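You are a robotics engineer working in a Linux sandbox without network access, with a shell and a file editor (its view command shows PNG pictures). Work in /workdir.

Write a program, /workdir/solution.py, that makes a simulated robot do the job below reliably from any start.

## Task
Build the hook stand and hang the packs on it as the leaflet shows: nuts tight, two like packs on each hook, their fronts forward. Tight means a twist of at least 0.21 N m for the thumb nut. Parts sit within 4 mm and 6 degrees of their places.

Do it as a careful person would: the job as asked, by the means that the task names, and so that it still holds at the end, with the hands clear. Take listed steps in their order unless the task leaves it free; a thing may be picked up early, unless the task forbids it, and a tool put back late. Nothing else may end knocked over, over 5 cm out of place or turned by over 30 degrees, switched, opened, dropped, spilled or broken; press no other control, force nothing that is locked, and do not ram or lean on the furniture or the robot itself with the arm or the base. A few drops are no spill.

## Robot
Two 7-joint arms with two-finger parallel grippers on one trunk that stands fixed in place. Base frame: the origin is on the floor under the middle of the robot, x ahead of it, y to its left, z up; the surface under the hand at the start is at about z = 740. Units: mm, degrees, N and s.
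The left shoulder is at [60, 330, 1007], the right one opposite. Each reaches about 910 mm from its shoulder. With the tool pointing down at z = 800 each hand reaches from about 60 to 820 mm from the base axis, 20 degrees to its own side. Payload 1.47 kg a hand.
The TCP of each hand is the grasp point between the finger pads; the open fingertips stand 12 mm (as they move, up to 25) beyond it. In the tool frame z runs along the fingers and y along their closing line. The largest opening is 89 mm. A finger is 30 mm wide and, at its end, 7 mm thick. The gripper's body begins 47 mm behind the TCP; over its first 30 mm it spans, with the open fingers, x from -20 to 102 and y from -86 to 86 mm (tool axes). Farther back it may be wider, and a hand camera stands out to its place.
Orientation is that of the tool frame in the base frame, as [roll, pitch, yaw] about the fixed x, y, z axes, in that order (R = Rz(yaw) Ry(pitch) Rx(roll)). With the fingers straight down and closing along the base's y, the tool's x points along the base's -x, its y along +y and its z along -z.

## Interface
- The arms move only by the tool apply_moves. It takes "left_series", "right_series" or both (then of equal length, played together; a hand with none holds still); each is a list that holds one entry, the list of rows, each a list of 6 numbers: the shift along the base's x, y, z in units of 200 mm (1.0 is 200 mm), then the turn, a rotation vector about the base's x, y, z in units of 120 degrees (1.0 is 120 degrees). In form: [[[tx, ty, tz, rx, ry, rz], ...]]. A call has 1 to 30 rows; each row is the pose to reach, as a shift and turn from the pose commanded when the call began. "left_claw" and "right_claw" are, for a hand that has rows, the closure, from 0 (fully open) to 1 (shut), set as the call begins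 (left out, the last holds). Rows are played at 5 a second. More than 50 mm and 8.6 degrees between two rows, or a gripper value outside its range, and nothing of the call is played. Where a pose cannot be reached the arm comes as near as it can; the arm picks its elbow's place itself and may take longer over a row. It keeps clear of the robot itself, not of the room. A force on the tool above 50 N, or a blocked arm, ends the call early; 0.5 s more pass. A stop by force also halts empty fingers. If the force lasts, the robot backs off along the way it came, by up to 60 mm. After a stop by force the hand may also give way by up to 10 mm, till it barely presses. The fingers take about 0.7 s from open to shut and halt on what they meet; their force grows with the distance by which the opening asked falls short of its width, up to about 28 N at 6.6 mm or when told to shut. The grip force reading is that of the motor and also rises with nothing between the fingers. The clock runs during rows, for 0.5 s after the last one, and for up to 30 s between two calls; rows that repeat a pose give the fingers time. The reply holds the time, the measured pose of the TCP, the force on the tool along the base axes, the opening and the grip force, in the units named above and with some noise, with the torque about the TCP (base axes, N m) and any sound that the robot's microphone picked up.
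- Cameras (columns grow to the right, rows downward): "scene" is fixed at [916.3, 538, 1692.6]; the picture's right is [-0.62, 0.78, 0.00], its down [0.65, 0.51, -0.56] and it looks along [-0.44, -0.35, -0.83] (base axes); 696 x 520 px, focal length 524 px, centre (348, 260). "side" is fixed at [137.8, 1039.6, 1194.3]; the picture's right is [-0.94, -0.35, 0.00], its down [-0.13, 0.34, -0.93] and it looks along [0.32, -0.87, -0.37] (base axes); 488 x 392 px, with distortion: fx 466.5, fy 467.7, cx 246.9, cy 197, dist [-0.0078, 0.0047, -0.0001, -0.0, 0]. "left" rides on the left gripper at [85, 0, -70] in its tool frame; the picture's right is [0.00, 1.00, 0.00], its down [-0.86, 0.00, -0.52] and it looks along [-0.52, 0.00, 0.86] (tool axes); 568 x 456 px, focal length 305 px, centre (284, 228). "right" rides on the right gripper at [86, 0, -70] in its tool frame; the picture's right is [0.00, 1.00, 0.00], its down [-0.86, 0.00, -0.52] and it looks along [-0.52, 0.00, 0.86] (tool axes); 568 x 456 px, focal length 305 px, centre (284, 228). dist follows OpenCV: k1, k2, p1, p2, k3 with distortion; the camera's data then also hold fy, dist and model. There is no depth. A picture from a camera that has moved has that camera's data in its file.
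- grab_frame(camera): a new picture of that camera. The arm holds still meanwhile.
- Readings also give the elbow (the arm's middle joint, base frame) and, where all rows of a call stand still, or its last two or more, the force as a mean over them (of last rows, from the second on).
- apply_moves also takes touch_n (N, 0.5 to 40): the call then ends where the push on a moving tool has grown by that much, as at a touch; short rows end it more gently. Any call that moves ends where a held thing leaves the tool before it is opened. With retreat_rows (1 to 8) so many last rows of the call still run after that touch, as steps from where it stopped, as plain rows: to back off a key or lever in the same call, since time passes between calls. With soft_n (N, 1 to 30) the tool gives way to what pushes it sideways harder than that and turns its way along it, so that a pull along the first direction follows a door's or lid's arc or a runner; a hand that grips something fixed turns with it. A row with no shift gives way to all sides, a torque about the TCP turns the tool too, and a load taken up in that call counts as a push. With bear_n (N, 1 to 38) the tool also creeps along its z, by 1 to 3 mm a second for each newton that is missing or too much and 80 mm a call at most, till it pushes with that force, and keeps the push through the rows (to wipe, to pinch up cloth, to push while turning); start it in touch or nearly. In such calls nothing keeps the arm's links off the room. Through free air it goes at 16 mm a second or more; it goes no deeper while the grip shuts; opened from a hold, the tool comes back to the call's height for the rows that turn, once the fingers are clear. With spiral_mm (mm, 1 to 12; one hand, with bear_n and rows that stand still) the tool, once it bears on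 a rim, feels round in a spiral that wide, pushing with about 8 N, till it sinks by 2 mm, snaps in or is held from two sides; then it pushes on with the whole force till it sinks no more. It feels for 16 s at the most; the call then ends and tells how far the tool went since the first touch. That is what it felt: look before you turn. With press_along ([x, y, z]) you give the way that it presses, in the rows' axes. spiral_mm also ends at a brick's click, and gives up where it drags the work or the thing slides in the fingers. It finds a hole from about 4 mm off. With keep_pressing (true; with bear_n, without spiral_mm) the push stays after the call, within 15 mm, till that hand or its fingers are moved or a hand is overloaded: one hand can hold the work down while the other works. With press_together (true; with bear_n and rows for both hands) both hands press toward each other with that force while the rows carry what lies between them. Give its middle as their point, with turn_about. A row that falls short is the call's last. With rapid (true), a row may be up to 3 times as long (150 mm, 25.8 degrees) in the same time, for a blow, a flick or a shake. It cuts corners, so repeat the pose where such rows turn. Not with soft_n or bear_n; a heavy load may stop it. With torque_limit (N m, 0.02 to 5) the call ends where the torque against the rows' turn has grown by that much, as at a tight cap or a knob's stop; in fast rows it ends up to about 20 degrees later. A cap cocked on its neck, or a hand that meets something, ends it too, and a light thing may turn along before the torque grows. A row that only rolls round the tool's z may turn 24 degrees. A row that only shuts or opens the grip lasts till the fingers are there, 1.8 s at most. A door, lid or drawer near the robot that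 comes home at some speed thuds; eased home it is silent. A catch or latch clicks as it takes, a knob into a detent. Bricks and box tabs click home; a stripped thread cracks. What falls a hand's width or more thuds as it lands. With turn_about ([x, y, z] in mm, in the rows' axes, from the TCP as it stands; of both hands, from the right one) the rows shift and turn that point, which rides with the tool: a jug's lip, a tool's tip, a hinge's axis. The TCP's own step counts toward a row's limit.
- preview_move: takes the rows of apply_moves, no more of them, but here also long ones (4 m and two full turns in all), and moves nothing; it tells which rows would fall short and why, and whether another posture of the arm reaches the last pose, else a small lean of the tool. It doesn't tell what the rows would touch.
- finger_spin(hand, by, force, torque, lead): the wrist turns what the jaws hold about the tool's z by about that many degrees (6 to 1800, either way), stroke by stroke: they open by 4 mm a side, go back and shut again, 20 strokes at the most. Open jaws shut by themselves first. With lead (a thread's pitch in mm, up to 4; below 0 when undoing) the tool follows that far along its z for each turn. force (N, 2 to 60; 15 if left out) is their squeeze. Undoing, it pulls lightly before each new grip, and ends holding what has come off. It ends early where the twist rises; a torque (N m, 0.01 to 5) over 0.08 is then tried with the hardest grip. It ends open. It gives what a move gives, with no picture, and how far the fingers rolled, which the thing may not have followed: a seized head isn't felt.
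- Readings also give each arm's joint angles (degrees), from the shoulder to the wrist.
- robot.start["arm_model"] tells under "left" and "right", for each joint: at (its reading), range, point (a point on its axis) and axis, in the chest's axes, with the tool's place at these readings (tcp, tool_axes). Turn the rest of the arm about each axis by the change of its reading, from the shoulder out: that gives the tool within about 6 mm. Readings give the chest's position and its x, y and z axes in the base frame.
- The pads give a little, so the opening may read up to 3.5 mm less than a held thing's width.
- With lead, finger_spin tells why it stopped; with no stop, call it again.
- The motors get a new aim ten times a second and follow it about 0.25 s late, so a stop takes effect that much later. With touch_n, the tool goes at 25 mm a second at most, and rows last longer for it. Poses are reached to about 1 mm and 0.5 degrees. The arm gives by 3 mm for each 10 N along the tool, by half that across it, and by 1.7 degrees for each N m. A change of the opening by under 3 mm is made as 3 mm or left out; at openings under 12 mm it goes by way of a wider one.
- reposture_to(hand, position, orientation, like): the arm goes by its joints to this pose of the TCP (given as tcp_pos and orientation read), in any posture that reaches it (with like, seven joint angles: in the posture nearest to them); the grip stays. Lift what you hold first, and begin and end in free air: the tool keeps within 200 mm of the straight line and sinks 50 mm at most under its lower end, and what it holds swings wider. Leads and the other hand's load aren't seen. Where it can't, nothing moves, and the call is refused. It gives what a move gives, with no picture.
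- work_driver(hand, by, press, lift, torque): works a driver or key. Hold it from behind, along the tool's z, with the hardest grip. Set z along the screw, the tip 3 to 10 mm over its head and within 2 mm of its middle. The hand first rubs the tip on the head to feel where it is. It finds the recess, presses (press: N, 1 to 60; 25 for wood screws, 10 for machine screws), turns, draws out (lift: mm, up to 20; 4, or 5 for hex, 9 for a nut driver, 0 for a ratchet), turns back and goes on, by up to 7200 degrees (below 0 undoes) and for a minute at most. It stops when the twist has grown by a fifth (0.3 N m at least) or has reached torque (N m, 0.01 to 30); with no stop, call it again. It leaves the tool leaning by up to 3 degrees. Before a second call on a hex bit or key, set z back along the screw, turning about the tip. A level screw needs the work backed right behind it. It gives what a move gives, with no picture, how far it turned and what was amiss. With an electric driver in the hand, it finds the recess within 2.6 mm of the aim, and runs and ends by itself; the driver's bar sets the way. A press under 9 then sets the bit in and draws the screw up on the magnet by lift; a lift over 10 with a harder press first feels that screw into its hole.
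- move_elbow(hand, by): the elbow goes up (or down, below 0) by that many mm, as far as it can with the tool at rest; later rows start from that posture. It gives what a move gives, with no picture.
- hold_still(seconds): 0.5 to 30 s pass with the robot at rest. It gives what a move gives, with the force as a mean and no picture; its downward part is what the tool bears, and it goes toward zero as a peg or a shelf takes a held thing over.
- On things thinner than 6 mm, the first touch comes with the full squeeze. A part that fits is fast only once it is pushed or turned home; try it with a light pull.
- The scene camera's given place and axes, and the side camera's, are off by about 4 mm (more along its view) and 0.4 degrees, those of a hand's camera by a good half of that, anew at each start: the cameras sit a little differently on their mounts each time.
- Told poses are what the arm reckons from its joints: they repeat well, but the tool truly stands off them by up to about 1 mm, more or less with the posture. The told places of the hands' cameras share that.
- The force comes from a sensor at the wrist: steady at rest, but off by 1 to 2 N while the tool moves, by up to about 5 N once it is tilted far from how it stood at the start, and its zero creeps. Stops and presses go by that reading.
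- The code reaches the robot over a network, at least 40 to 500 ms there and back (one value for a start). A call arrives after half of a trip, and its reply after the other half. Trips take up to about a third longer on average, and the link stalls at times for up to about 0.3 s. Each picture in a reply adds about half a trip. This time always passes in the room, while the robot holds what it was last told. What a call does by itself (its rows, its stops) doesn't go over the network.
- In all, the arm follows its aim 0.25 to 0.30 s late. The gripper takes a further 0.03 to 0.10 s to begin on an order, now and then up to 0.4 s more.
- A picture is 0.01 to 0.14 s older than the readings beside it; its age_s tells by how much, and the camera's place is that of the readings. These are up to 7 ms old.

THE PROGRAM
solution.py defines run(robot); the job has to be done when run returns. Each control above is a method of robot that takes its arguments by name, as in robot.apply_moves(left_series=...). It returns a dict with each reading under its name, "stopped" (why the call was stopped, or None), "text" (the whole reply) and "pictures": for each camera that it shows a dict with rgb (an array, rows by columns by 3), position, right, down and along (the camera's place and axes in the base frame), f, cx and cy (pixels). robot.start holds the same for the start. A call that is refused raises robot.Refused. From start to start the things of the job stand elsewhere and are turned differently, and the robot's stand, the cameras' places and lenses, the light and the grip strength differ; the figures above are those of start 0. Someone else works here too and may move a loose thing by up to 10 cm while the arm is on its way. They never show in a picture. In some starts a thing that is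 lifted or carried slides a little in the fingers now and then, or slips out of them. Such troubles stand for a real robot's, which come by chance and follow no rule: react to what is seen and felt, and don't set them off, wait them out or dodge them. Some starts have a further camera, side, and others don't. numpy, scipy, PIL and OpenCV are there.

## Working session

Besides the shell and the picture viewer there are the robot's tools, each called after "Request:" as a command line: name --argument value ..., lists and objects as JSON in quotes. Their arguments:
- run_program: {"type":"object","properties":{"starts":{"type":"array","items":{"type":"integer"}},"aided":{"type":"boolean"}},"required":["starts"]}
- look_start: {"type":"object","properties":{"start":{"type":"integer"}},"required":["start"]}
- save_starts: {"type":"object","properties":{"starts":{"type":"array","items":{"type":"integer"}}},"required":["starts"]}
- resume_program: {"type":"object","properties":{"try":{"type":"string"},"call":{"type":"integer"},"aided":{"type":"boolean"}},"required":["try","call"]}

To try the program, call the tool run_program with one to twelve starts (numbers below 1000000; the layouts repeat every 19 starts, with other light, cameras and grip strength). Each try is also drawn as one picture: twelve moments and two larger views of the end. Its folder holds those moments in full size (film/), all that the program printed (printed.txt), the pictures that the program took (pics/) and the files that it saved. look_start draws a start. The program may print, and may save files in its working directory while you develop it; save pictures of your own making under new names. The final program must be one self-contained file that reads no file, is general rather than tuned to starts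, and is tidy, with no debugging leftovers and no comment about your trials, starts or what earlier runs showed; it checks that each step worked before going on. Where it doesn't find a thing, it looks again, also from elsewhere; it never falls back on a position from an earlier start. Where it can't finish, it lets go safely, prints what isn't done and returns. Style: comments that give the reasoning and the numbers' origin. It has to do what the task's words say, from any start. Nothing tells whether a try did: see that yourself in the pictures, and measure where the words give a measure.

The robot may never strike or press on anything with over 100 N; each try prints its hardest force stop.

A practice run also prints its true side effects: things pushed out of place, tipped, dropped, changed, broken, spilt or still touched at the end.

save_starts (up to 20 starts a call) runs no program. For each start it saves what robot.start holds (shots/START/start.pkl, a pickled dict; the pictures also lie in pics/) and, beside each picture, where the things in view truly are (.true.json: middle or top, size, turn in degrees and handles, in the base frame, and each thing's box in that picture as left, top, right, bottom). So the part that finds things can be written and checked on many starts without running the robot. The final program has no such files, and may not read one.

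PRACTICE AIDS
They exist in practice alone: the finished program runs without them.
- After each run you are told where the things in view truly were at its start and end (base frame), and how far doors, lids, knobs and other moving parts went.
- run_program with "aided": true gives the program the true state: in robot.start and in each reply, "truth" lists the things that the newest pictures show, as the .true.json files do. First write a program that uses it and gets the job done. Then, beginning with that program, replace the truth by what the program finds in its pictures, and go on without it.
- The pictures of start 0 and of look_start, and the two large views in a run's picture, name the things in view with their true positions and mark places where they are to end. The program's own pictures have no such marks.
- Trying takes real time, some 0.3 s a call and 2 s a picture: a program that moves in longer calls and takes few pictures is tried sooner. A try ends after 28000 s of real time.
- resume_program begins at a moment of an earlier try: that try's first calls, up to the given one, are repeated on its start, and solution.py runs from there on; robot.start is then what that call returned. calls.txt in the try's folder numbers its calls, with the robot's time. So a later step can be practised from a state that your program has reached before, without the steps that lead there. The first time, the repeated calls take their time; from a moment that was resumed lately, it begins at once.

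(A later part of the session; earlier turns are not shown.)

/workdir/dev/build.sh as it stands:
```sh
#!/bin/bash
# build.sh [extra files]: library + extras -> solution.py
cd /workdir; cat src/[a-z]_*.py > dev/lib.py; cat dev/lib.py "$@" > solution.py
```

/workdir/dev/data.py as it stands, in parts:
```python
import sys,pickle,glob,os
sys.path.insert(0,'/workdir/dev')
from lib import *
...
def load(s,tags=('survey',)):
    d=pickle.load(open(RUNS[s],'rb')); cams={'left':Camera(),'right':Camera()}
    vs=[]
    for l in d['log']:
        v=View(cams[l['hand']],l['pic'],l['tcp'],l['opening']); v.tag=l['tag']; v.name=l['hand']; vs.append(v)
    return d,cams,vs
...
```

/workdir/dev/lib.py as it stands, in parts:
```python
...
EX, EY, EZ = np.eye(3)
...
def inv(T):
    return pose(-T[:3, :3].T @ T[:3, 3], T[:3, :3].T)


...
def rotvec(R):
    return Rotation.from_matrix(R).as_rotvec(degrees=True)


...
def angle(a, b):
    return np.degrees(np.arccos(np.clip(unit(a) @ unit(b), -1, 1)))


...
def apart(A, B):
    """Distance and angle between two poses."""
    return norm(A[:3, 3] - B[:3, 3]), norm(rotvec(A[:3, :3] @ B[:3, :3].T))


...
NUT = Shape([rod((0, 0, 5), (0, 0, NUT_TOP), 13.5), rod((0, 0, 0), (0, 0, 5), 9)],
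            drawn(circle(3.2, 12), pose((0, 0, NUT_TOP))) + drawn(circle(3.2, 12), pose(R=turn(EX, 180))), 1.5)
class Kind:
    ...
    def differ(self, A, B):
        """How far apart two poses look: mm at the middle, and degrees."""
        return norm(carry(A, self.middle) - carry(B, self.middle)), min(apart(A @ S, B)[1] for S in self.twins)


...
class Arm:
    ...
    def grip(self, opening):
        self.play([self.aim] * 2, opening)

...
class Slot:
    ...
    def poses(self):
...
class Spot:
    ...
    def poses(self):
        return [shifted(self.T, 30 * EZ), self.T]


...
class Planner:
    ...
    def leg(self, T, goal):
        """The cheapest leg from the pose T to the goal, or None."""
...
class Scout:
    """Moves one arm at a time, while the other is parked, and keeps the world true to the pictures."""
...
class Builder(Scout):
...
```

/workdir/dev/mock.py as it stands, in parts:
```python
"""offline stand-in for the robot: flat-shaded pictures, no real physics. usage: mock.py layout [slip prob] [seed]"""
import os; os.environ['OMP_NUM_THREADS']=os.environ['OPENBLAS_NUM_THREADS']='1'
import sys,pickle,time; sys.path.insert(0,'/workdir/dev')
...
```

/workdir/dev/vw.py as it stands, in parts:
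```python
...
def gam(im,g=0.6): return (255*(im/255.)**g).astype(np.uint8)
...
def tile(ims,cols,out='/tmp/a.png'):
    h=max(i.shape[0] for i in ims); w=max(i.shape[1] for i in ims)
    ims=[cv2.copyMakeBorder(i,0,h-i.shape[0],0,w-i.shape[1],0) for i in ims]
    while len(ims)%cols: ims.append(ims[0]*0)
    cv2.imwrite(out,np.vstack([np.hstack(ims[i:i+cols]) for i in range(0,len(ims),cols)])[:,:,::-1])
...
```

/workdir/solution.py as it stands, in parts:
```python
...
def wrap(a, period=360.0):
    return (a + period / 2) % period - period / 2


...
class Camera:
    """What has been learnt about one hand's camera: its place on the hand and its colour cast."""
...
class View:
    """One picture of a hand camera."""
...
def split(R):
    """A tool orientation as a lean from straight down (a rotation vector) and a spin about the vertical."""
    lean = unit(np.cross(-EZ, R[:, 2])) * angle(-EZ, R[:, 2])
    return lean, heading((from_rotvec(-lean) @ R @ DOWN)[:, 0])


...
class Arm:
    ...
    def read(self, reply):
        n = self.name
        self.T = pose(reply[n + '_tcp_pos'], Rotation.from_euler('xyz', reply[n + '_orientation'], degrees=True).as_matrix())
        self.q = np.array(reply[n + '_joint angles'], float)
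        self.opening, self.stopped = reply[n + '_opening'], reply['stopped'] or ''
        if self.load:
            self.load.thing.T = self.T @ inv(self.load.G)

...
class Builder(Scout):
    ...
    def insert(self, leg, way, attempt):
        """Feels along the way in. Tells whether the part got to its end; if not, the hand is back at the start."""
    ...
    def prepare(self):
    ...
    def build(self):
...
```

```bash
cd /workdir && cat src/c_fit.py src/d_find.py
```

```text
# ---------------------------------------------------------------- pictures, and fitting shapes to their edges

class Camera:
    """What has been learnt about one hand's camera: its place on the hand and its colour cast."""

    def __init__(self):
        self.mount, self.tuned, self.table = MOUNT.copy(), False, None


class View:
    """One picture of a hand camera."""

    def __init__(self, camera, picture, tcp, opening):
        self.camera, self.rgb, self.opening = camera, picture['rgb'], opening
        self.f = picture['f']
        self.c = np.array([picture['cx'], picture['cy']]) - 0.5
        self.size = np.array(self.rgb.shape[1::-1])
        if 'dist' in picture:
            K = np.array([[self.f, 0, self.c[0]], [0, picture['fy'], self.c[1]], [0, 0, 1]])
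            square = np.array([[self.f, 0, self.c[0]], [0, self.f, self.c[1]], [0, 0, 1]])
            self.rgb = cv2.undistort(self.rgb, K, np.asarray(picture['dist'], float), None, square)
        # The place is taken from the TCP, so that what is seen and where the hand goes share one error.
        axes = Rotation.from_matrix(np.c_[picture['right'], picture['down'], picture['along']]).as_matrix()
        self.tool = pose(tcp, axes @ MOUNT[:3, :3].T)
        self.hand = hand_shape(opening)[1]
        # The root evens out the grain between dark and bright places.
        self.image = cv2.GaussianBlur(16 * np.sqrt(self.rgb.astype(np.float32) + 4), (0, 0), 0.6)
        self.maps = {}

    @property
    def T(self):
        return self.tool @ self.camera.mount

    @property
    def origin(self):
        return self.T[:3, 3]

    def project(self, P):
        q = carry(inv(self.T), P)
        return self.c + self.f * q[..., :2] / np.maximum(q[..., 2:], 1.0)

    def rays(self, uv):
        uv = np.asarray(uv, float)
        return np.concatenate([(uv - self.c) / self.f, np.ones_like(uv[..., :1])], -1) @ self.T[:3, :3].T

    def on_level(self, uv, z):
        d = self.rays(uv)
        return self.origin + d * (z - self.origin[2]) / np.minimum(d[..., 2:], -1e-3)

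    def sees(self, P, others=(), border=5):
        """Which points lie in the picture, and behind neither the fingers nor the other things."""
        uv = self.project(P)
        ok = ((uv > border) & (uv < self.size - border)).all(1)
        i = np.flatnonzero(ok)
        for shape, T, grow in [(self.hand, self.tool, 1.5)] + [(s, T, 1.0) for s, T in others]:
            hidden = shape.entry(T, self.origin, P[i] - self.origin, grow) < 1
            ok[i[hidden]] = False
            i = i[~hidden]
        return ok

    def edge_points(self, shape, T, others=()):
        """Indices of the shape's edge points that this picture shows."""
        d = unit(carry(inv(T), self.origin) - shape.P)
        a, b = (d * shape.F).sum(1), (d * shape.G).sum(1)
        i = np.flatnonzero(np.where(shape.smooth, a * b < 0, np.maximum(a, b) > 0.05))
        P = carry(T, shape.P[i])
        ok = self.sees(P, others)
        return i[ok][shape.entry(T, self.origin, P[ok] - self.origin, -0.15) >= 1]

    def find_edges(self, P, tangents, reach):
        """For each point: the normal, the offset (px) of the nearest strong edge along it, and a weight."""
        uv = self.project(P)
        t = unit(self.project(P + 0.1 * tangents) - uv)
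        n = np.c_[-t[:, 1], t[:, 0]]
        s = np.arange(-reach - 1.5, reach + 1.6, 0.5)
        across = uv[:, None] + s[:, None] * n[:, None]
        profile = sum(sample(self.image, across + k * t[:, None]) for k in (-1.2, 0, 1.2)) / 3
        slope, s = norm(profile[:, 2:] - profile[:, :-2]), s[1:-1]
        inner = slope[:, 1:-1]
        peaks = inner * (inner >= slope[:, :-2]) * (inner > slope[:, 2:]) * np.exp(-(s[1:-1] / reach) ** 2)
        j, k = peaks.argmax(1) + 1, np.arange(len(P))
        a, b, c = slope[k, j - 1], slope[k, j], slope[k, j + 1]
        # The grain makes slopes of about 3; a plain edge has more than 13.
        weight = np.clip((b - 3) / 10, 0, 1) * (peaks.max(1) > 0)
        offset = s[j] + 0.25 * (a - c) / np.minimum(a - 2 * b + c, -1e-6)
        return n, np.where(weight > 0, offset, 0), weight

    def edge_terms(self, shape, T, others, reach):
        """Visible edge points, how their offsets change as they move (px/mm), the offsets and the weights."""
        i = self.edge_points(shape, T, others)
        if len(i) < 4:
            return np.zeros((0, 3)), np.zeros((0, 3)), np.zeros(0), np.zeros(0)
        P = carry(T, shape.P[i])
        n, offset, weight = self.find_edges(P, shape.T[i] @ T[:3, :3].T, reach)
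        q = carry(inv(self.T), P)
        rate = np.c_[n, -(n * q[:, :2]).sum(1) / q[:, 2]] * self.f / q[:, 2:]
        return P, rate @ self.T[:3, :3].T, offset, weight


def sample(image, uv):
    uv = np.asarray(uv, np.float32)
    return cv2.remap(image, uv[..., 0], uv[..., 1], cv2.INTER_LINEAR, borderMode=cv2.BORDER_REPLICATE)


def jacobian(P, rate, frame):
    """Change of the edge offsets with shifts (mm) and turns (degrees) along the axes of a frame."""
    R = frame[:3, :3]
    return np.c_[rate @ R, np.radians(np.cross(P - frame[:3, 3], rate) @ R)]


def robust_step(J, offset, weight, scale, stiffness, gone):
    """Least squares that discounts stray edges, with a spring back to where the fit began."""
    x = np.zeros(J.shape[1])
    for k in (3.0, 2.0, 1.0, 1.0, 1.0):
        w = weight / (1 + ((offset - J @ x) / (k * scale)) ** 2)
        x = np.linalg.solve(J.T @ (J * w[:, None]) + np.diag(stiffness), J.T @ (w * offset) - stiffness * gone)
    return x


def moved(T, frame, x):
    R = frame[:3, :3]
    return shifted(turned(T, from_rotvec(R @ x[3:]), frame[:3, 3]), R @ x[:3])


# How far a fit is expected to shift (mm) and turn (degrees) along each axis.
ON_TABLE = (10, 10, 0.01, 0.01, 0.01, 15)
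ANY_WAY = (10, 10, 5, 10, 10, 15)
IN_FINGERS = (3, 0.2, 1.5, 0.2, 5, 0.2)
COARSE, FINE = (10, 7, 5, 3, 2, 2), (4, 3, 2, 1.5)


def fit(shape, T, views, freedom=ON_TABLE, others=(), reaches=FINE, axes=np.eye(3)):
    """Moves a shape till its edges lie on those in the pictures. Gives the pose and the share of edges found."""
    # Neighbouring edge points do not err independently, hence the firm spring.
    stiffness = 10 / np.asarray(freedom, float) ** 2
    gone, share = np.zeros(6), 0.0
    for reach in reaches:
        P, rate, offset, weight = map(np.concatenate, zip(*[v.edge_terms(shape, T, others, reach) for v in views]))
        if len(P) < 10:
            return T, 0.0
        frame = pose(carry(T, shape.middle), axes)
        J = jacobian(P, rate, frame)
        x = robust_step(J, offset, weight, reach / 4, stiffness, gone)
        T, gone = moved(T, frame, x), gone + x
        share = np.mean(np.minimum(2 * weight, 1) * (np.abs(offset - J @ x) < 0.8))
    return T, share


def calibrate(camera, views, T, others=()):
    """Finds the camera's true place on the hand, and the base's pose, from views of the base from all round."""
    stiffness = 1 / np.array([20, 20, 0.02, 0.01, 0.01, 10, 4, 4, 8, 0.5, 0.5, 0.5]) ** 2
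    gone = np.zeros(12)
    for reach in (14, 10, 8, 6, 4, 3, 2, 2, 1.5):
        frame = pose(T[:3, 3])
        terms = [v.edge_terms(BASE, T, others, reach) for v in views]
        J = np.vstack([np.c_[jacobian(P, rate, frame), -jacobian(P, rate, v.T)] for v, (P, rate, _, _) in zip(views, terms)])
        offset, weight = (np.concatenate([t[k] for t in terms]) for k in (2, 3))
        x = robust_step(J, offset, weight, reach / 4, stiffness * (30 if reach > 6 else 3), gone)
        T, gone = moved(T, frame, x[:6]), gone + x
        camera.mount = camera.mount @ pose(x[6:9], from_rotvec(x[9:]))
    return T, np.mean(np.minimum(2 * weight, 1) * (np.abs(offset - J @ x) < 0.8))


# ---------------------------------------------------------------- finding things by their colour and outline
# Colours are logarithms of red and blue over green, less those of the table, which takes out the light and the cast.

HUES = {'pink': (37, 17), 'purple': (71, 17), 'blue': (120, 25), 'yellow': (-81, 16), 'green': (-118, 21)}
GRID = 3.0
GRID_X, GRID_Y = np.arange(150, 1100, GRID), np.arange(-800, 800, GRID)


def ramp(x, low, high):
    return np.clip((x - low) / (high - low), 0, 1)


def log_colours(view):
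    return np.log(cv2.GaussianBlur(view.rgb.astype(np.float32), (0, 0), 0.9) + 3)


def table_colour(views):
    """The table's is the commonest colour in the pictures."""
    c = np.vstack([log_colours(v)[::6, ::6][~covered(v)[::6, ::6]] for v in views])
    tint = c[:, ::2] - c[:, 1:2]
    counts, r, b = np.histogram2d(*tint.T, bins=80, range=((-0.4, 0.4), (-0.6, 0.2)))
    i, j = np.unravel_index(ndimage.gaussian_filter(counts, 1.5).argmax(), counts.shape)
    return np.median(c[norm(tint - (r[i], b[j])) < 0.04], 0)


def covered(view, bodies=None):
    """The pixels that these bodies take up (by default the fingers)."""
    if bodies is None:
        if 'fingers' not in view.maps:
            view.maps['fingers'] = covered(view, [(view.hand, view.tool)])
        return view.maps['fingers']
    uv = np.stack(np.meshgrid(*[np.arange(1.5, n, 4) for n in view.size]), -1)
    rays, hit = view.rays(uv.reshape(-1, 2)), np.zeros(uv.shape[:2], np.uint8)
    for shape, T in bodies:
        hit |= np.isfinite(shape.entry(T, view.origin, rays, 3.0)).reshape(hit.shape)
    return cv2.resize(hit, tuple(view.size), interpolation=cv2.INTER_NEAREST) > 0


def colour_map(view, colour):
    """For each pixel, from 0 to 1, how well it has the colour."""
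    if colour not in view.maps:
        c = log_colours(view) - view.camera.table
        red, blue, bright = c[..., 0] - c[..., 1], c[..., 2] - c[..., 1], c.mean(-1)
        depth, hue = np.hypot(red, blue), np.degrees(np.arctan2(blue, red))
        if colour in HUES:
            m = ramp(depth, 0.24, 0.4) * ramp(HUES[colour][1] - np.abs(hue - HUES[colour][0]), -2, 2)
        elif colour == 'wood':
            m = ramp(red, 0.06, 0.11) * ramp(blue, 0.1, 0.04) * ramp(blue / np.maximum(red, 0.01), -3.2, -2.4)
        elif colour == 'table':
            m = ramp(depth, 0.1, 0.06) * ramp(bright, -0.9, -0.7)
        elif colour == 'grey':
            m = ramp(blue, 0.05, 0.11) * ramp(depth, 0.32, 0.26) * ramp(bright, -0.55, -0.35)
        else:
            # Dark parts are darker than their surroundings and, unlike shadows, bluer.
            around = cv2.resize(bright, None, fx=0.125, fy=0.125, interpolation=cv2.INTER_AREA)
            around = cv2.morphologyEx(np.clip(around, -0.6, 0.1), cv2.MORPH_CLOSE, np.ones((15, 15)))
            darkness = cv2.resize(around, tuple(view.size)) - bright + 1.5 * np.minimum(blue, 0.25)
            m = ramp(darkness, 0.6, 0.9) * ramp(depth, 0.5, 0.38)
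        if colour not in ('table', 'dark'):
            # Labels and print are holes in the colour.
            m = np.maximum(m, ndimage.binary_fill_holes(m > 0.5) & (m <= 0.5))
        view.maps[colour] = m.astype(np.float16)
    return view.maps[colour].astype(np.float32)


def silhouette(view, solids):
    """The pixels that these (solid, pose) pairs take up, with 2 mm to spare."""
    mask = np.zeros(view.size[::-1], np.uint8)
    for solid, T in solids:
        V = carry(T, solid.V + 2 * unit(solid.V - solid.V.mean(0)))
        if carry(inv(view.T), V)[:, 2].min() > 20:
            cv2.fillConvexPoly(mask, cv2.convexHull(np.int32(view.project(V).round())), 1)
    return mask > 0


def evidence(view, colour, known):
    """+1 where a pixel has the colour and -1 where not; 0 where a known thing explains it or may be in the way."""
    e = 2 * colour_map(view, colour) - 1
    e[covered(view) | covered(view, [(t.shape, t.T) for t in known if t.shape is EASEL])] = 0
    e[silhouette(view, [(s, t.T) for t in known if t.colour == colour for s in t.kind.marked])] = 0
    # Any thing has dark places, so there the dark colour tells nothing either way.
    e[silhouette(view, [(s, t.T) for t in known if t.kind.loose for s in t.shape.solids]) & ((e < 0) | (colour == 'dark'))] = 0
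    return e


def votes(views, maps, z):
    """For a grid of points at one height: the mean evidence of the pictures that see them."""
    total, seen = np.zeros((2, len(GRID_X), len(GRID_Y)), np.float32)
    for view, e in zip(views, maps):
        K = np.array([[view.f, 0, view.c[0]], [0, view.f, view.c[1]], [0, 0, 1]])
        H = K @ inv(view.T)[:3] @ np.array([[0, GRID, GRID_X[0]], [GRID, 0, GRID_Y[0]], [0, 0, z], [0, 0, 1]])
        ahead = H[2, 0] * np.arange(len(GRID_Y)) + H[2, 1] * np.arange(len(GRID_X))[:, None] + H[2, 2] > 30
        e = cv2.warpPerspective(e, H, total.shape[::-1], flags=cv2.INTER_LINEAR | cv2.WARP_INVERSE_MAP) * ahead
        total, seen = total + e, seen + (e != 0)
    return np.where(seen >= min(2, len(views)), total / np.maximum(seen, 1), -1)


def table_outline(views):
    """The table's top, as the smallest rectangle round the large patches of its colour."""
    top = votes(views, [evidence(v, 'table', []) for v in views], TABLE) > 0
    labels, _ = ndimage.label(cv2.morphologyEx(np.uint8(top), cv2.MORPH_OPEN, np.ones((15, 15))))
    i, j = np.nonzero((labels > 0) & (np.bincount(labels.ravel())[labels] * GRID ** 2 > 150 ** 2))
    corners = cv2.boxPoints(cv2.minAreaRect(np.float32(np.c_[GRID_X[i], GRID_Y[j]])))
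    return Solid(cv2.convexHull(corners)[:, 0], -1e4, 1e4)


def patches(views, maps, heights):
    """Middles of the places that have the colour from most sides, the largest first."""
    level = np.max([votes(views, maps, TABLE + z) for z in heights], 0)
    # Widening the patches bridges the bar's ribs.
    labels, _ = ndimage.label(ndimage.binary_dilation(level > 0.25))
    found = []
    for k, window in enumerate(ndimage.find_objects(labels), 1):
        weight = np.maximum(level[window], 0) ** 2 * (labels[window] == k)
        corner = np.array([GRID_X[window[0].start], GRID_Y[window[1].start]])
        found.append((weight.sum() * GRID ** 2, corner + GRID * np.array(ndimage.center_of_mass(weight))))
    return sorted(found, key=lambda f: -f[0])


def best_views(views, point, radius, bodies, count):
    """Indices of a few pictures that show the place well and from different sides."""
    P = point + 0.6 * radius * np.array([(0, 0, 0), (1, 0, 0), (-1, 0, 0), (0, 1, 0), (0, -1, 0)]) + 5 * EZ
    worth = np.array([v.sees(P, bodies).mean() ** 2 / norm(v.origin - point) for v in views])
    ways, chosen = unit([v.origin - point for v in views]), []
    while len(chosen) < count and worth.max() > 1e-4:
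        chosen.append(worth.argmax())
        worth = worth * (0.4 + 0.6 * ramp(norm(ways - ways[chosen[-1]]), 0, 0.7))
        worth[chosen] = 0
    return chosen


class Cutout:
    """The evidence round one point, at a size that suits a kind of thing."""

    def __init__(self, view, e, kind, point, reach):
        self.view, self.kind = view, kind
        self.mm = max(1.3, kind.radius / 45)
        self.zoom = norm(point - view.origin) / view.f / self.mm
        self.centre = view.project(point)
        self.half, self.room = int(1.4 * kind.radius / self.mm), int(1.8 * reach / self.mm)
        size = 2 * (self.half + self.room) + 1
        self.e = cv2.warpAffine(e, np.c_[self.zoom * np.eye(2), size // 2 - self.zoom * self.centre], (size, size))
        self.rate = (view.project(point + np.eye(3)) - self.centre) * self.zoom

    def outline(self, T, half):
        image = np.zeros((2 * half + 1,) * 2, np.float32)
        layers = [(solid.V, 1) for solid in self.kind.marked]
        if self.kind.shape is PACK and carry(inv(T), self.view.origin)[1] > 11:
            layers.append((PACK_BACK, 0))
        for V, shade in layers:
            uv = (self.view.project(carry(T, V)) - self.centre) * self.zoom + half
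            cv2.fillConvexPoly(image, cv2.convexHull(np.int32(uv * 16)), shade, cv2.LINE_8, 4)
        return image

    def gains(self, T, shifts):
        """The evidence (in square mm) inside the thing's outline, for each of these shifts from T."""
        sums = cv2.matchTemplate(self.e, self.outline(T, self.half), cv2.TM_CCORR)
        return sample(sums, (shifts @ self.rate + self.room)[None])[0] * self.mm ** 2

    def overlap(self, T):
        """What the thing's outline and the colour next to it have in common, and what they cover together."""
        inside = self.outline(T, self.half + self.room)
        near = cv2.dilate(inside, np.ones((9, 9)))
        has, told = np.maximum(self.e, 0), np.abs(self.e)
        return np.array([(inside * has).sum(), (inside * told + (near - inside) * has).sum()])


def wire_seen(T, views, others=()):
    """The share of a hook's wire that shows as a line in the pictures."""
    P = carry(T, np.linspace(WIRE[0] + (0, -6, 0), WIRE[1], 20))
    seen = [0.0] * 6
    for view in views:
        Q = P[view.sees(P, list(others) + [(SADDLE, T)])]
        if len(Q):
            across = unit(np.cross(Q - view.origin, T[:3, 1]))
            c = sample(view.image, view.project(Q[:, None] + np.linspace(-5.5, 5.5, 12)[:, None] * across[:, None]))
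            # A line stands out from both its sides; the edge of another thing does from one only.
            seen += list(ramp(np.minimum(*[norm(c[:, 3:-3] - c[:, [k]]) for k in (0, -1)]).max(1), 8, 22))
    return np.mean(seen)


def marks_seen(kind, T, colour, views, others=()):
    """From -1 to 1, how well the spots that tell a thing's sides apart agree with the pictures."""
    total, count = 0.0, 0.1
    for (points, normal, sign), view in itertools.product(kind.spots, views):
        P = carry(T, points)
        facing = unit(view.origin - P.mean(0)) @ T[:3, :3] @ normal
        P = P[view.sees(P, others)]
        if facing > 0.15 and len(P):
            total += sign * facing * (2 * sample(colour_map(view, colour), view.project(P)[None]) - 1).sum()
            count += facing * len(P)
    return total / count


def likely(kind, T, colour, views, others):
    """From 0 to 1: do the details fit this pose, and is there room for the thing?"""
    V = carry(T, kind.shape.V)
    depth = max([TABLE - V[:, 2].min()] + [-shape.distance(carry(inv(S), V)).min() for shape, S in others if shape is not EASEL])
    detail = wire_seen(T, views, others) if kind.shape is HOOK else marks_seen(kind, T, colour, views, others) if kind.spots else 1
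    return (0.6 + 0.4 * detail) * (1 - 0.5 * ramp(depth, 3, 8))


def orientations(kind, anyhow):
    step = np.clip(600 / kind.radius, 4, 15) if kind.loose else 3.0
    for R in kind.rests:
        span = 360 / len(kind.alike) if abs(R[2, 2]) > 0.9 else 360
        yield from (turn(EZ, a) @ R for a in np.arange(0, span, step))
    if anyhow:
        yield from Rotation.random(anyhow, random_state=1).as_matrix()


def level_under(point, known):
    """The height of the table, the board or the base plate at a place."""
    for thing in known:
        if thing.shape in (BOARD, BASE):
            plate = thing.shape.solids[0]
            if plate.distance(np.r_[carry(inv(thing.T), point)[:2], plate.V[:, 2].mean()]) < 0:
                return TABLE + plate.V[:, 2].max()
    return TABLE


def settle(kind, T, views, known, reaches=FINE):
    """Fits a loose thing. It is taken to lie flat on what is under it unless the pictures clearly say otherwise."""
    others = [(t.shape, t.T) for t in known]
    if not kind.loose:
        return fit(kind.shape, T, views, ON_TABLE, others, reaches)
    T, share = fit(kind.shape, T, views, ANY_WAY, others, reaches)
    up = max((R @ S[:3, :3] for R in kind.rests for S in kind.twins), key=lambda R: R[2] @ T[2, :3])[2]
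    R = from_rotvec(unit(np.cross(T[:3, :3] @ up, EZ)) * angle(T[:3, :3] @ up, EZ)) @ T[:3, :3]
    middle = carry(T, kind.middle)
    flat = kind.resting(R, middle[:2], level_under(middle, known))
    if kind.differ(T, flat)[0] < 4 and kind.differ(T, flat)[1] < 8:
        flat, flat_share = fit(kind.shape, flat, views, ON_TABLE, others, FINE[1:])
        if flat_share > share - 0.05:
            return flat, flat_share
    return T, share


def match(kind, colour, xy, views, maps, known, anyhow=0, seeds=()):
    """The pose near xy that best explains the pictures, and how well it does (0 to 1)."""
    others = [(t.shape, t.T) for t in known]
    level = level_under(np.r_[xy, 0], known)
    point = np.r_[xy, level + min(kind.middle[2], 30)]
    chosen = best_views(views, point, kind.radius, others, 5)
    if not chosen:
        return None, 0.0
    reach = np.clip(0.7 * kind.radius, 20, 60)
    views, cutouts = [views[i] for i in chosen], [Cutout(views[i], maps[i], kind, point, reach + 15) for i in chosen]
    across = np.linspace(-reach, reach, 21)
    lifts = np.arange(TABLE - level, 29, 4.0) if kind.loose else [0.0]
    shifts = np.array(list(itertools.product(across, across, lifts)))
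    ranked = []
    for R in orientations(kind, anyhow):
        T = kind.resting(R, xy, level)
        centred = point - carry(T, kind.middle)
        # A picture in which something unknown hides the thing must not outvote the others.
        gains = sum(np.maximum(g, 0.2 * g) for g in (c.gains(shifted(T, centred), shifts - centred) for c in cutouts))
        ranked.append((gains.max(), shifted(T, shifts[gains.argmax()])))
    ranked.sort(key=lambda r: -r[0])
    tried = []
    for gain, T in ranked:
        if len(tried) >= 8 + anyhow // 40 or gain < max((0.7 if len(tried) > 1 else 0.3) * ranked[0][0], 1.0):
            break
        if all(kind.differ(T, S)[1] >= 25 for S in tried):
            tried.append(T)
    best = None, 0.0
    for T in list(seeds) + tried:
        T, share = settle(kind, T, views, known, COARSE[1:])
        turns = [T @ S for S in kind.twins[:len(kind.twins) // len(kind.alike)]]
        detail, T = max(((likely(kind, S, colour, views, others), S) for S in turns), key=lambda d: d[0])
        common, both = sum(c.overlap(T) for c in cutouts)
        quality = share * common / max(both, 1) * detail
        if quality > best[1]:
            best = T, quality
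    return best


# The heights over the table at which to sift for each kind, and the least area (square mm) that counts.
SIFT = {'board': ([8], 10000), 'base': ([7], 1000), 'easel': ([20, 26], 100), 'bar': ([8, 16, 24], 500),
        'post': ([12, 22], 300), 'hook': ([12, 22, 42], 60), 'nut': ([12, 22, 42], 60), 'pack': ([12, 24, 45, 66], 100)}


def find(names, colour, views, known, where, anyhow=0):
    """Things of these kinds and this colour that are not yet known, as (quality, thing), at points that pass where()."""
    heights, least = SIFT[names[0]]
    maps = [evidence(v, colour, known) for v in views]
    places = [xy for area, xy in patches(views, maps, heights) if area > least and where(np.r_[xy, TABLE + 10])]
    found = []
    for xy in places[:12]:
        tries = [(KINDS[name], *match(KINDS[name], colour, xy, views, maps, known, anyhow)) for name in names]
        kind, T, quality = max(tries, key=lambda t: t[2])
        if T is not None:
            found.append((quality, Thing(kind, colour, T)))
    return sorted(found, key=lambda f: -f[0])
```

```bash
cd /workdir && cat > dev/wrap.py <<'EOF'


# ==== development wrapper
import builtins, pickle, time, traceback
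class Rec:
    def __init__(s, robot):
        s.robot, s.Refused, s.start = robot, robot.Refused, robot.start
        s.log, s.t, s.pics, s.truth = [], 0, 0, robot.start.get('truth')
    def __getattr__(s, name):
        def f(**k):
            try: r = getattr(s.robot, name)(**k)
            except s.Refused as e:
                s.log.append((name, k, 'refused ' + str(e))); print('   refused', name, str(e)[:200]); raise
            q = {a: b for a, b in r.items() if a != 'pictures'}
            q['pictures'] = {c: {a: b for a, b in p.items() if a != 'rgb'} for c, p in (r.get('pictures') or {}).items()}
            s.pics += len(q['pictures']); s.t = r.get('t', s.t); s.truth = r.get('truth', s.truth)
            s.log.append((name, k, q))
            if r.get('stopped') and name != 'grab_frame': print('   stop:', name, r['stopped'][:90])
            return r
        return f
def save(rec):
    pickle.dump(dict(start={a: b for a, b in rec.start.items() if a != 'pictures'}, log=rec.log), open('rec.pkl', 'wb'))
_run = run
def run(robot):
    global print
    rec = Rec(robot)
    def print(*a): builtins.print(f'[{rec.t:.0f}s c{len(rec.log)} p{rec.pics}]', *a, flush=True)
    tr, cg, ex = Builder.transfer, Builder.check_grip, Scout.examine
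    def transfer(self, leg):
        a, b = leg.thing.T @ leg.before @ leg.grip.G, leg.goal.poses()[-1] @ leg.after @ leg.grip.G
        print(f"{leg.arm.name} {leg.thing} {leg.thing.T[:3,3].round()} -> {getattr(leg.goal,'name','spot')} cost {leg.cost:.1f} tilts {angle(a[:3,2],-EZ):.0f} {angle(b[:3,2],-EZ):.0f} G {leg.grip.G[:3,3].round()} cpu {time.process_time():.0f}")
        tr(self, leg)
    def check_grip(self, arm, view):
        G = arm.load.G; cg(self, arm, view); D = inv(G) @ arm.load.G
        if max(apart(G, arm.load.G)) > 1.5: print('   in hand', D[:3, 3].round(1), rotvec(D[:3, :3]).round(1))
    def examine(self, arm, thing, then=None):
        T = thing.T; ex(self, arm, thing, then); d = thing.kind.differ(T, thing.T)
        if d[0] > 3 or (d[1] > 5 and thing.shape is not NUT): print(f'   examine {thing}: moved {d[0]:.1f} mm {d[1]:.0f} deg, up {thing.T[2,:3].round(2)}')
    Builder.transfer, Builder.check_grip, Scout.examine = transfer, check_grip, examine
    try: _run(rec)
    except Exception: print('CRASH', traceback.format_exc())
    finally: save(rec)
    print(f'end cpu {time.process_time():.0f}')
EOF
bash dev/build.sh dev/wrap.py
```

```text
(no output)
```

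Request:
run_program --starts '[3,8,14,16]' --aided true

```text
start 3: the program ran to its end; ended at 1246 s after 573 calls; force stops 0; side effects: none; picture: runs/012_start3/film.png
truly, at the start (base frame, mm): hook stand base middle [430.0, -61.0, 759.0], turned -93.0 degrees; square post middle [555.0, 350.0, 827.0], turned -90.0 degrees; square post middle [555.0, 280.0, 827.0], turned -90.0 degrees; crossbar middle [318.0, -61.0, 752.0], turned -91.0 degrees; saddle hook middle [276.0, 31.0, 756.0], turned -6.0 degrees; hair tie pack middle [556.0, -397.0, 789.0], turned 131.0 degrees; hair tie pack middle [491.0, -334.0, 789.0], turned 126.0 degrees; saddle hook middle [325.0, 183.0, 764.0], turned 23.0 degrees; hair clip pack middle [605.0, -473.0, 789.0], turned -172.0 degrees; hair clip pack middle [564.0, -63.0, 789.0], turned -107.0 degrees; saddle hook middle [604.0, 13.0, 756.0], turned 86.0 degrees; shower cap pack middle [453.0, -437.0, 789.0], turned 80.0 degrees; shower cap pack middle [262.0, -175.0, 789.0], turned -50.0 degrees; saddle hook middle [523.0, 413.0, 756.0], turned -90.0 degrees; hair net pack middle [388.0, -312.0, 789.0], turned 141.0 degrees; hair net pack middle [599.0, -128.0, 789.0], turned 21.0 degrees
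truly, at the end (base frame, mm): hook stand base middle [430.0, -61.0, 759.0], turned -93.0 degrees; square post middle [484.0, 82.0, 826.0], turned -93.0 degrees; square post middle [555.0, 280.0, 827.0], turned -90.0 degrees; crossbar middle [318.0, -61.0, 752.0], turned -91.0 degrees; saddle hook middle [276.0, 31.0, 756.0], turned -6.0 degrees; hair tie pack middle [556.0, -397.0, 789.0], turned 131.0 degrees; hair tie pack middle [491.0, -334.0, 789.0], turned 126.0 degrees; saddle hook middle [325.0, 183.0, 764.0], turned 23.0 degrees; hair clip pack middle [605.0, -473.0, 789.0], turned -172.0 degrees; hair clip pack middle [564.0, -63.0, 789.0], turned -107.0 degrees; saddle hook middle [604.0, 13.0, 756.0], turned 86.0 degrees; shower cap pack middle [453.0, -437.0, 789.0], turned 80.0 degrees; shower cap pack middle [262.0, -175.0, 789.0], turned -50.0 degrees; saddle hook middle [523.0, 413.0, 756.0], turned -90.0 degrees; hair net pack middle [388.0, -312.0, 789.0], turned 141.0 degrees; hair net pack middle [599.0, -128.0, 789.0], turned 21.0 degrees
[164s c67 p30] left post [555. 350. 744.] -> left post cost 0.1 tilts 0 0 G [  0.   0. 123.] cpu 44
[199s c84 p34] The left post sits 0.5 mm and 0.4 degrees off its place.
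[207s c88 p36] The post is not where it was.
[207s c88 p36] Setback: the post has to be sought.
[394s c181 p80] Setback: there was no part for the right post.
[482s c222 p98] Setback: there was no part for the right post.
[550s c256 p114] Setback: there was no part for the right post.
[630s c293 p130] Setback: there was no part for the right post.
[744s c346 p150] Setback: there was no part for the right post.
[858s c399 p170] Setback: there was no part for the right post.
[949s c439 p188] Setback: there was no part for the right post.
[1027s c475 p204] Setback: there was no part for the right post.
[1116s c515 p222] Setback: there was no part for the right post.
[1209s c559 p242] Setback: there was no part for the right post.
[1228s c565 p242] Setback: the right arm finds no way.
[1239s c571 p242] Setback: the right arm finds no way.
[1239s c571 p242] Stopped: the right post cannot be put in place.
[1246s c573 p242] Not done: right post, crossbar, left nut, right nut, hook 1, hook 2, hook 3, hook 4, back pink pack, back yellow pack, back blue pack, back purple pack, front pink pack, front yellow pack, front blue pack, front purple pack.
[1246s c573 p242] end cpu 119

start 8: the program ran to its end; ended at 199 s after 88 calls; force stops 0; side effects: none; picture: runs/012_start8/film.png
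truly, at the start (base frame, mm): hook stand base middle [438.0, -18.0, 759.0], turned -91.0 degrees; square post middle [505.0, 350.0, 827.0], turned -90.0 degrees; square post middle [505.0, 280.0, 827.0], turned -90.0 degrees; crossbar middle [256.0, 78.0, 752.0], turned -76.0 degrees; saddle hook middle [426.0, 262.0, 764.0], turned 115.0 degrees; hair tie pack middle [544.0, -224.0, 789.0], turned 56.0 degrees; hair tie pack middle [256.0, -464.0, 789.0], turned 143.0 degrees; saddle hook middle [318.0, 328.0, 764.0], turned -134.0 degrees; hair clip pack middle [599.0, -420.0, 789.0], turned 6.0 degrees; hair clip pack middle [366.0, -388.0, 789.0], turned 173.0 degrees; saddle hook middle [428.0, 364.0, 764.0], turned 5.0 degrees; shower cap pack middle [428.0, -287.0, 789.0], turned -96.0 degrees; shower cap pack middle [332.0, -320.0, 789.0], turned -108.0 degrees; saddle hook middle [556.0, -31.0, 756.0], turned -4.0 degrees; hair net pack middle [308.0, -116.0, 789.0], turned -57.0 degrees; hair net pack middle [342.0, -499.0, 789.0], turned 61.0 degrees
truly, at the end (base frame, mm): hook stand base middle [438.0, -18.0, 759.0], turned -91.0 degrees; square post middle [505.0, 350.0, 827.0], turned -90.0 degrees; square post middle [505.0, 280.0, 827.0], turned -90.0 degrees; crossbar middle [256.0, 78.0, 752.0], turned -76.0 degrees; saddle hook middle [426.0, 262.0, 764.0], turned 115.0 degrees; hair tie pack middle [544.0, -224.0, 789.0], turned 56.0 degrees; hair tie pack middle [256.0, -464.0, 789.0], turned 143.0 degrees; saddle hook middle [318.0, 328.0, 764.0], turned -134.0 degrees; hair clip pack middle [599.0, -420.0, 789.0], turned 6.0 degrees; hair clip pack middle [366.0, -388.0, 789.0], turned 173.0 degrees; saddle hook middle [428.0,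 364.0, 764.0], turned 5.0 degrees; shower cap pack middle [428.0, -287.0, 789.0], turned -96.0 degrees; shower cap pack middle [332.0, -320.0, 789.0], turned -108.0 degrees; saddle hook middle [556.0, -31.0, 756.0], turned -4.0 degrees; hair net pack middle [308.0, -116.0, 789.0], turned -57.0 degrees; hair net pack middle [342.0, -499.0, 789.0], turned 61.0 degrees
[177s c87 p38] Stopped: the base or the leaflet is not to be found.
[198s c88 p38] Not done: everything.
[198s c88 p38] end cpu 52

start 14: the program ran to its end; ended at 631 s after 215 calls; force stops 0; side effects: none; picture: runs/012_start14/film.png
truly, at the start (base frame, mm): hook stand base middle [441.0, -22.0, 759.0], turned -90.0 degrees; square post middle [555.0, 350.0, 827.0], turned -90.0 degrees; square post middle [555.0, 280.0, 827.0], turned -90.0 degrees; crossbar middle [304.0, -202.0, 752.0], turned -75.0 degrees; saddle hook middle [263.0, 194.0, 750.0], turned -130.0 degrees; hair tie pack middle [337.0, -532.0, 789.0], turned -51.0 degrees; hair tie pack middle [675.0, -411.0, 789.0], turned -106.0 degrees; saddle hook middle [466.0, 324.0, 764.0], turned -142.0 degrees; hair clip pack middle [429.0, -328.0, 789.0], turned 5.0 degrees; hair clip pack middle [502.0, -225.0, 789.0], turned -150.0 degrees; saddle hook middle [383.0, 431.0, 756.0], turned -133.0 degrees; shower cap pack middle [645.0, -314.0, 789.0], turned 115.0 degrees; shower cap pack middle [504.0, -357.0, 789.0], turned 31.0 degrees; saddle hook middle [604.0, 400.0, 756.0], turned -97.0 degrees; hair net pack middle [467.0, -565.0, 789.0], turned -65.0 degrees; hair net pack middle [295.0, -454.0, 789.0], turned -171.0 degrees
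truly, at the end (base frame, mm): hook stand base middle [441.0, -22.0, 759.0], turned -90.0 degrees; square post middle [487.0, 124.0, 826.0], turned -91.0 degrees; square post middle [485.0, -168.0, 826.0], turned 180.0 degrees; crossbar middle [486.0, -22.0, 887.0], turned -90.0 degrees; saddle hook middle [263.0, 194.0, 750.0], turned -130.0 degrees; hair tie pack middle [337.0, -532.0, 789.0], turned -51.0 degrees; hair tie pack middle [675.0, -411.0, 789.0], turned -106.0 degrees; saddle hook middle [466.0, 324.0, 764.0], turned -142.0 degrees; hair clip pack middle [429.0, -328.0, 789.0], turned 5.0 degrees; hair clip pack middle [502.0, -225.0, 789.0], turned -150.0 degrees; saddle hook middle [383.0, 431.0, 756.0], turned -133.0 degrees; shower cap pack middle [645.0, -314.0, 789.0], turned 115.0 degrees; shower cap pack middle [504.0, -357.0, 789.0], turned 31.0 degrees; saddle hook middle [604.0, 400.0, 756.0], turned -97.0 degrees; hair net pack middle [467.0, -565.0, 789.0], turned -65.0 degrees; hair net pack middle [295.0, -454.0, 789.0], turned -171.0 degrees
 -1.9  0. ]
[339s c158 p65]    stop: apply_moves stopped in row 21 (left hand): the force on the tool changed by as much as was asked; the 
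[348s c165 p67] The right post sits 0.7 mm and 0.2 degrees off its place.
[355s c169 p69] left bar [ 304. -202.  736.] -> crossbar cost 3.7 tilts 1 0 G [ 0.  0. 33.] cpu 61
[375s c177 p71]    stop: apply_moves stopped in row 19 (left hand): the force on the tool changed by as much as was asked; the 
[384s c184 p73] The crossbar sits 1.1 mm and 0.5 degrees off its place.
[398s c189 p75]    examine nut: moved 3.4 mm 4 deg, up [-0.04 -0.04  1.  ]
[398s c189 p75] left nut [690. 266. 735.] -> left nut cost 4.4 tilts 3 0 G [ 0.  0. 37.] cpu 64
[401s c191 p76] Setback: the nut or a neighbour has moved.
[409s c196 p78] left nut [691. 266. 737.] -> left nut cost 3.3 tilts 3 0 G [ 0.  0. 34.] cpu 65
[427s c203 p80]    in hand [-0.5  0.   0.2] [0.  1.8 0. ]
[431s c204 p80]    stop: apply_moves stopped in row 11 (left hand): the force on the tool changed by as much as was asked; the 
[585s c207 p80]    stop: finger_spin the twist at the wrist rose to the torque asked for
[594s c213 p82] The left nut sits 0.6 mm and 0.5 degrees off its place.
[594s c213 p82] Setback: no grip brings a part to the place of the right nut.
[594s c213 p82] Setback: no grip brings a part to the place of the right nut.
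[594s c213 p82] Setback: no grip brings a part to the place of the right nut.
[594s c213 p82] Setback: no grip brings a part to the place of the right nut.
[594s c213 p82] Setback: no grip brings a part to the place of the right nut.
[594s c213 p82] Setback: no grip brings a part to the place of the right nut.
[594s c213 p82] Setback: no grip brings a part to the place of the right nut.
[594s c213 p82] Setback: no grip brings a part to the place of the right nut.
[594s c213 p82] Setback: no grip brings a part to the place of the right nut.
[594s c213 p82] Setback: no grip brings a part to the place of the right nut.
[594s c213 p82] Setback: no grip brings a part to the place of the right nut.
[594s c213 p82] Setback: no grip brings a part to the place of the right nut.
[594s c213 p82] Setback: no grip brings a part to the place of the right nut.
[594s c213 p82] Stopped: the right nut cannot be put in place.
[631s c215 p82] Not done: right nut, hook 1, hook 2, hook 3, hook 4, back pink pack, back yellow pack, back blue pack, back purple pack, front pink pack, front yellow pack, front blue pack, front purple pack.
[631s c215 p82] end cpu 443

start 16: the program ran to its end; ended at 600 s after 195 calls; force stops 0; side effects: none; picture: runs/012_start16/film.png
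truly, at the start (base frame, mm): hook stand base middle [561.0, -20.0, 759.0], turned -87.0 degrees; square post middle [605.0, 400.0, 827.0], turned -90.0 degrees; square post middle [605.0, 330.0, 827.0], turned -90.0 degrees; crossbar middle [384.0, -34.0, 752.0], turned 76.0 degrees; saddle hook middle [521.0, 234.0, 764.0], turned -62.0 degrees; hair tie pack middle [369.0, -336.0, 789.0], turned 101.0 degrees; hair tie pack middle [626.0, -248.0, 789.0], turned 15.0 degrees; saddle hook middle [634.0, 467.0, 756.0], turned 55.0 degrees; hair clip pack middle [530.0, -340.0, 789.0], turned -43.0 degrees; hair clip pack middle [506.0, -254.0, 789.0], turned -176.0 degrees; saddle hook middle [481.0, 311.0, 764.0], turned 87.0 degrees; shower cap pack middle [607.0, -313.0, 789.0], turned 42.0 degrees; shower cap pack middle [510.0, -494.0, 789.0], turned -20.0 degrees; saddle hook middle [521.0, 434.0, 764.0], turned -156.0 degrees; hair net pack middle [643.0, -385.0, 789.0], turned 126.0 degrees; hair net pack middle [423.0, -426.0, 789.0], turned 114.0 degrees
truly, at the end (base frame, mm): hook stand base middle [561.0, -20.0, 759.0], turned -87.0 degrees; square post middle [614.0, -163.0, 826.0], turned -87.0 degrees; square post middle [598.0, 128.0, 826.0], turned -89.0 degrees; crossbar middle [607.0, -17.0, 887.0], turned 93.0 degrees; saddle hook middle [521.0, 234.0, 764.0], turned -62.0 degrees; hair tie pack middle [369.0, -336.0, 789.0], turned 101.0 degrees; hair tie pack middle [626.0, -248.0, 789.0], turned 15.0 degrees; saddle hook middle [634.0, 467.0, 756.0], turned 55.0 degrees; hair clip pack middle [530.0, -340.0, 789.0], turned -43.0 degrees; hair clip pack middle [506.0, -254.0, 789.0], turned -176.0 degrees; saddle hook middle [481.0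, 311.0, 764.0], turned 87.0 degrees; shower cap pack middle [607.0, -313.0, 789.0], turned 42.0 degrees; shower cap pack middle [510.0, -494.0, 789.0], turned -20.0 degrees; saddle hook middle [521.0, 434.0, 764.0], turned -156.0 degrees; hair net pack middle [643.0, -385.0, 789.0], turned 126.0 degrees; hair net pack middle [423.0, -426.0, 789.0], turned 114.0 degrees
[266s c116 p50] left post [606. 330. 746.] -> left post cost 0.1 tilts 0 0 G [  0.   0. 123.] cpu 78
[281s c123 p52]    in hand [ 3.3 -0.2 -2.8] [-0.1 -0.9 -0. ]
[285s c124 p52]    stop: apply_moves stopped in row 12 (left hand): the force on the tool changed by as much as was asked; the 
[300s c134 p55] The left post sits 0.7 mm and 0.6 degrees off its place.
[308s c138 p57] left post [605. 400. 745.] -> right post cost 6.0 tilts 15 15 G [  0.   3. 123.] cpu 82
[324s c145 p59]    in hand [ 3.1 -0.2 -3.2] [-0.1 -0.8 -0. ]
[339s c153 p61] The right post sits 0.5 mm and 0.3 degrees off its place.
[345s c157 p63] left bar [384. -35. 737.] -> crossbar cost 3.0 tilts 0 0 G [ 0.  0. 33.] cpu 83
[376s c173 p67] The crossbar sits 1.5 mm and 0.6 degrees off its place.
[383s c177 p69] left nut [423. 161. 737.] -> left nut cost 3.6 tilts 2 0 G [ 0.  0. 34.] cpu 85
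[400s c185 p71]    stop: apply_moves stopped in row 11 (left hand): the force on the tool changed by as much as was asked; the 
[556s c188 p71]    stop: finger_spin the twist at the wrist rose to the torque asked for
[565s c194 p73] The left nut sits 1.6 mm and 0.4 degrees off its place.
[565s c194 p73] Setback: no grip brings a part to the place of the right nut.
[565s c194 p73] Setback: no grip brings a part to the place of the right nut.
[565s c194 p73] Setback: no grip brings a part to the place of the right nut.
[565s c194 p73] Setback: no grip brings a part to the place of the right nut.
[565s c194 p73] Setback: no grip brings a part to the place of the right nut.
[565s c194 p73] Setback: no grip brings a part to the place of the right nut.
[565s c194 p73] Setback: no grip brings a part to the place of the right nut.
[565s c194 p73] Setback: no grip brings a part to the place of the right nut.
[565s c194 p73] Setback: no grip brings a part to the place of the right nut.
[565s c194 p73] Setback: no grip brings a part to the place of the right nut.
[565s c194 p73] Setback: no grip brings a part to the place of the right nut.
[565s c194 p73] Setback: no grip brings a part to the place of the right nut.
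[565s c194 p73] Setback: no grip brings a part to the place of the right nut.
[565s c194 p73] Stopped: the right nut cannot be put in place.
[600s c195 p73] Not done: right nut, hook 1, hook 2, hook 3, hook 4, back pink pack, back yellow pack, back blue pack, back purple pack, front pink pack, front yellow pack, front blue pack, front purple pack.
[600s c195 p73] end cpu 548
```

```bash
cd /workdir && ls runs/012_start3/pics | head -12 && ls runs/012_start3/pics | wc -l && python3 - <<'EOF'
p='dev/wrap.py'; s=open(p).read()
s=s.replace("""    def print(*a): builtins.print(f'[{rec.t:.0f}s c{len(rec.log)} p{rec.pics}]', *a, flush=True)
""","""    out = open('log.txt', 'w')
    def print(*a):
        builtins.print(f'[{rec.t:.0f}s c{len(rec.log)} p{rec.pics}]', *a, flush=True, file=out)
        if str(a[0]).startswith(('Stopped', 'The stand is', 'CRASH', 'end cpu')): builtins.print(*a)
""")
open(p,'w').write(s)
EOF
cat > dev/replay.py <<'EOF'
"""replay a recorded try offline: B,R=replay('012_start3',call) stops before that call and returns the Builder; own=True uses the try's own code"""
import os; os.environ['OMP_NUM_THREADS']=os.environ['OPENBLAS_NUM_THREADS']='1'
import sys,pickle,glob,types,json; sys.path.insert(0,'/workdir/dev')
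import numpy as np, cv2
from vw import gam,tile
class Halt(BaseException): pass
class Refused(Exception): pass
class Replay:
    Refused=Refused
    def __init__(s,name,until=10**9):
        s.dir=f'/workdir/runs/{name}'; d=pickle.load(open(s.dir+'/rec.pkl','rb')); s.start,s.log=d['start'],d['log']; s.i=0; s.until=until; s.p=0; s.warned=False
        s.files=sorted((f for f in glob.glob(s.dir+'/pics/*.png') if not os.path.basename(f).startswith('000')),key=lambda f:int(os.path.basename(f).split('_')[0]))
    def __getattr__(s,name):
        def f(**k):
            if s.i>=min(s.until,len(s.log)): raise Halt
            n,a,r=s.log[s.i]; s.i+=1
            if n!=name: print('diverged at',s.i,n,name); raise Halt
            if isinstance(r,str): raise Refused(r)
            r=dict(r); r['pictures']={c:dict(p) for c,p in r['pictures'].items()}
            for c,p in r['pictures'].items(): p['rgb']=cv2.imread(s.files[s.p])[...,::-1].copy(); s.p+=1
            return r
        return f
def module(name):
    src=open(f'/workdir/runs/{name}/solution.py').read().split('# ==== development wrapper')[0]
    m=types.ModuleType('old'); exec(compile(src,f'/workdir/runs/{name}/solution.py','exec'),m.__dict__); return m
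def replay(name,until,m=None):
    m=m or module(name); R=Replay(name,until); B=m.Builder(R); B.views=[]
    look=m.Arm.look
    def keep(self): v=look(self); B.views.append(v); return v
    m.Arm.look=keep
    try: B.prepare(); B.build()
    except Halt: pass
    except m.Trouble as t: print('Trouble',t)
    m.Arm.look=look
    return B,m
def views(name,L,mounts=None):
    """all the try's pictures as Views of the library L, with the tool readings of the moment"""
    R=Replay(name); cams={n:L.Camera() for n in ('left','right')}; last=R.start; vs=[]; p=0
    for i,(n,a,r) in enumerate(R.log):
        if isinstance(r,str): continue
        if 'left_tcp_pos' in r: last=r
        for c,pic in r['pictures'].items():
            pic=dict(pic,rgb=cv2.imread(R.files[p])[...,::-1].copy()); p+=1
            v=L.View(cams[c],pic,np.array(last[c+'_tcp_pos']),last[c+'_opening']); v.name,v.call,v.truth=c,i+1,r.get('truth'); vs.append(v)
    return vs,cams,R
EOF
cat > /tmp/a.py <<'EOF'
import sys; sys.path.insert(0,'/workdir/dev')
from replay import *
from data import overlay
B,m=replay('012_start8',45)
print([(str(t),t.T[:3,3].round()) for t in B.world.things])
print(B.world.table and B.world.table.V[:4].round(), [a.camera.table for a in B.arms])
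tile([cv2.resize(gam(v.rgb,.6),None,fx=.4,fy=.4) for v in B.views[:20]],5)
EOF
python3 /tmp/a.py; cat dev/vw.py
```

```text
000_left.json
000_left.png
000_right.json
000_right.png
000_scene.json
000_scene.png
000_side.json
000_side.png
008_left.json
008_left.png
010_left.json
010_left.png
492
[]
None [array([4.5101295, 4.4982095, 4.2995267], dtype=float32), None]
import cv2,numpy as np,pickle
def gam(im,g=0.6): return (255*(im/255.)**g).astype(np.uint8)
def proj(pic,P):
    d=np.asarray(P,float)-pic['position']; z=d@pic['along']
    return np.stack([pic['cx']+pic['f']*(d@pic['right'])/z,pic['cy']+pic['f']*(d@pic['down'])/z],-1)
def tile(ims,cols,out='/tmp/a.png'):
    h=max(i.shape[0] for i in ims); w=max(i.shape[1] for i in ims)
    ims=[cv2.copyMakeBorder(i,0,h-i.shape[0],0,w-i.shape[1],0) for i in ims]
    while len(ims)%cols: ims.append(ims[0]*0)
    cv2.imwrite(out,np.vstack([np.hstack(ims[i:i+cols]) for i in range(0,len(ims),cols)])[:,:,::-1])
def crop(pic,c,half,sc,label='',g=0.55,rot=True):
    u,v=c
    M=np.array([[sc,0,-sc*(u-half)],[0,sc,-sc*(v-half)]],float)
    im=cv2.warpAffine(gam(pic['rgb'],g),M,(int(2*half*sc),int(2*half*sc)),flags=cv2.INTER_CUBIC)
    if rot: im=im[::-1,::-1].copy()
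    cv2.putText(im,label,(4,16),0,.5,(255,255,0),1)
    return im
```

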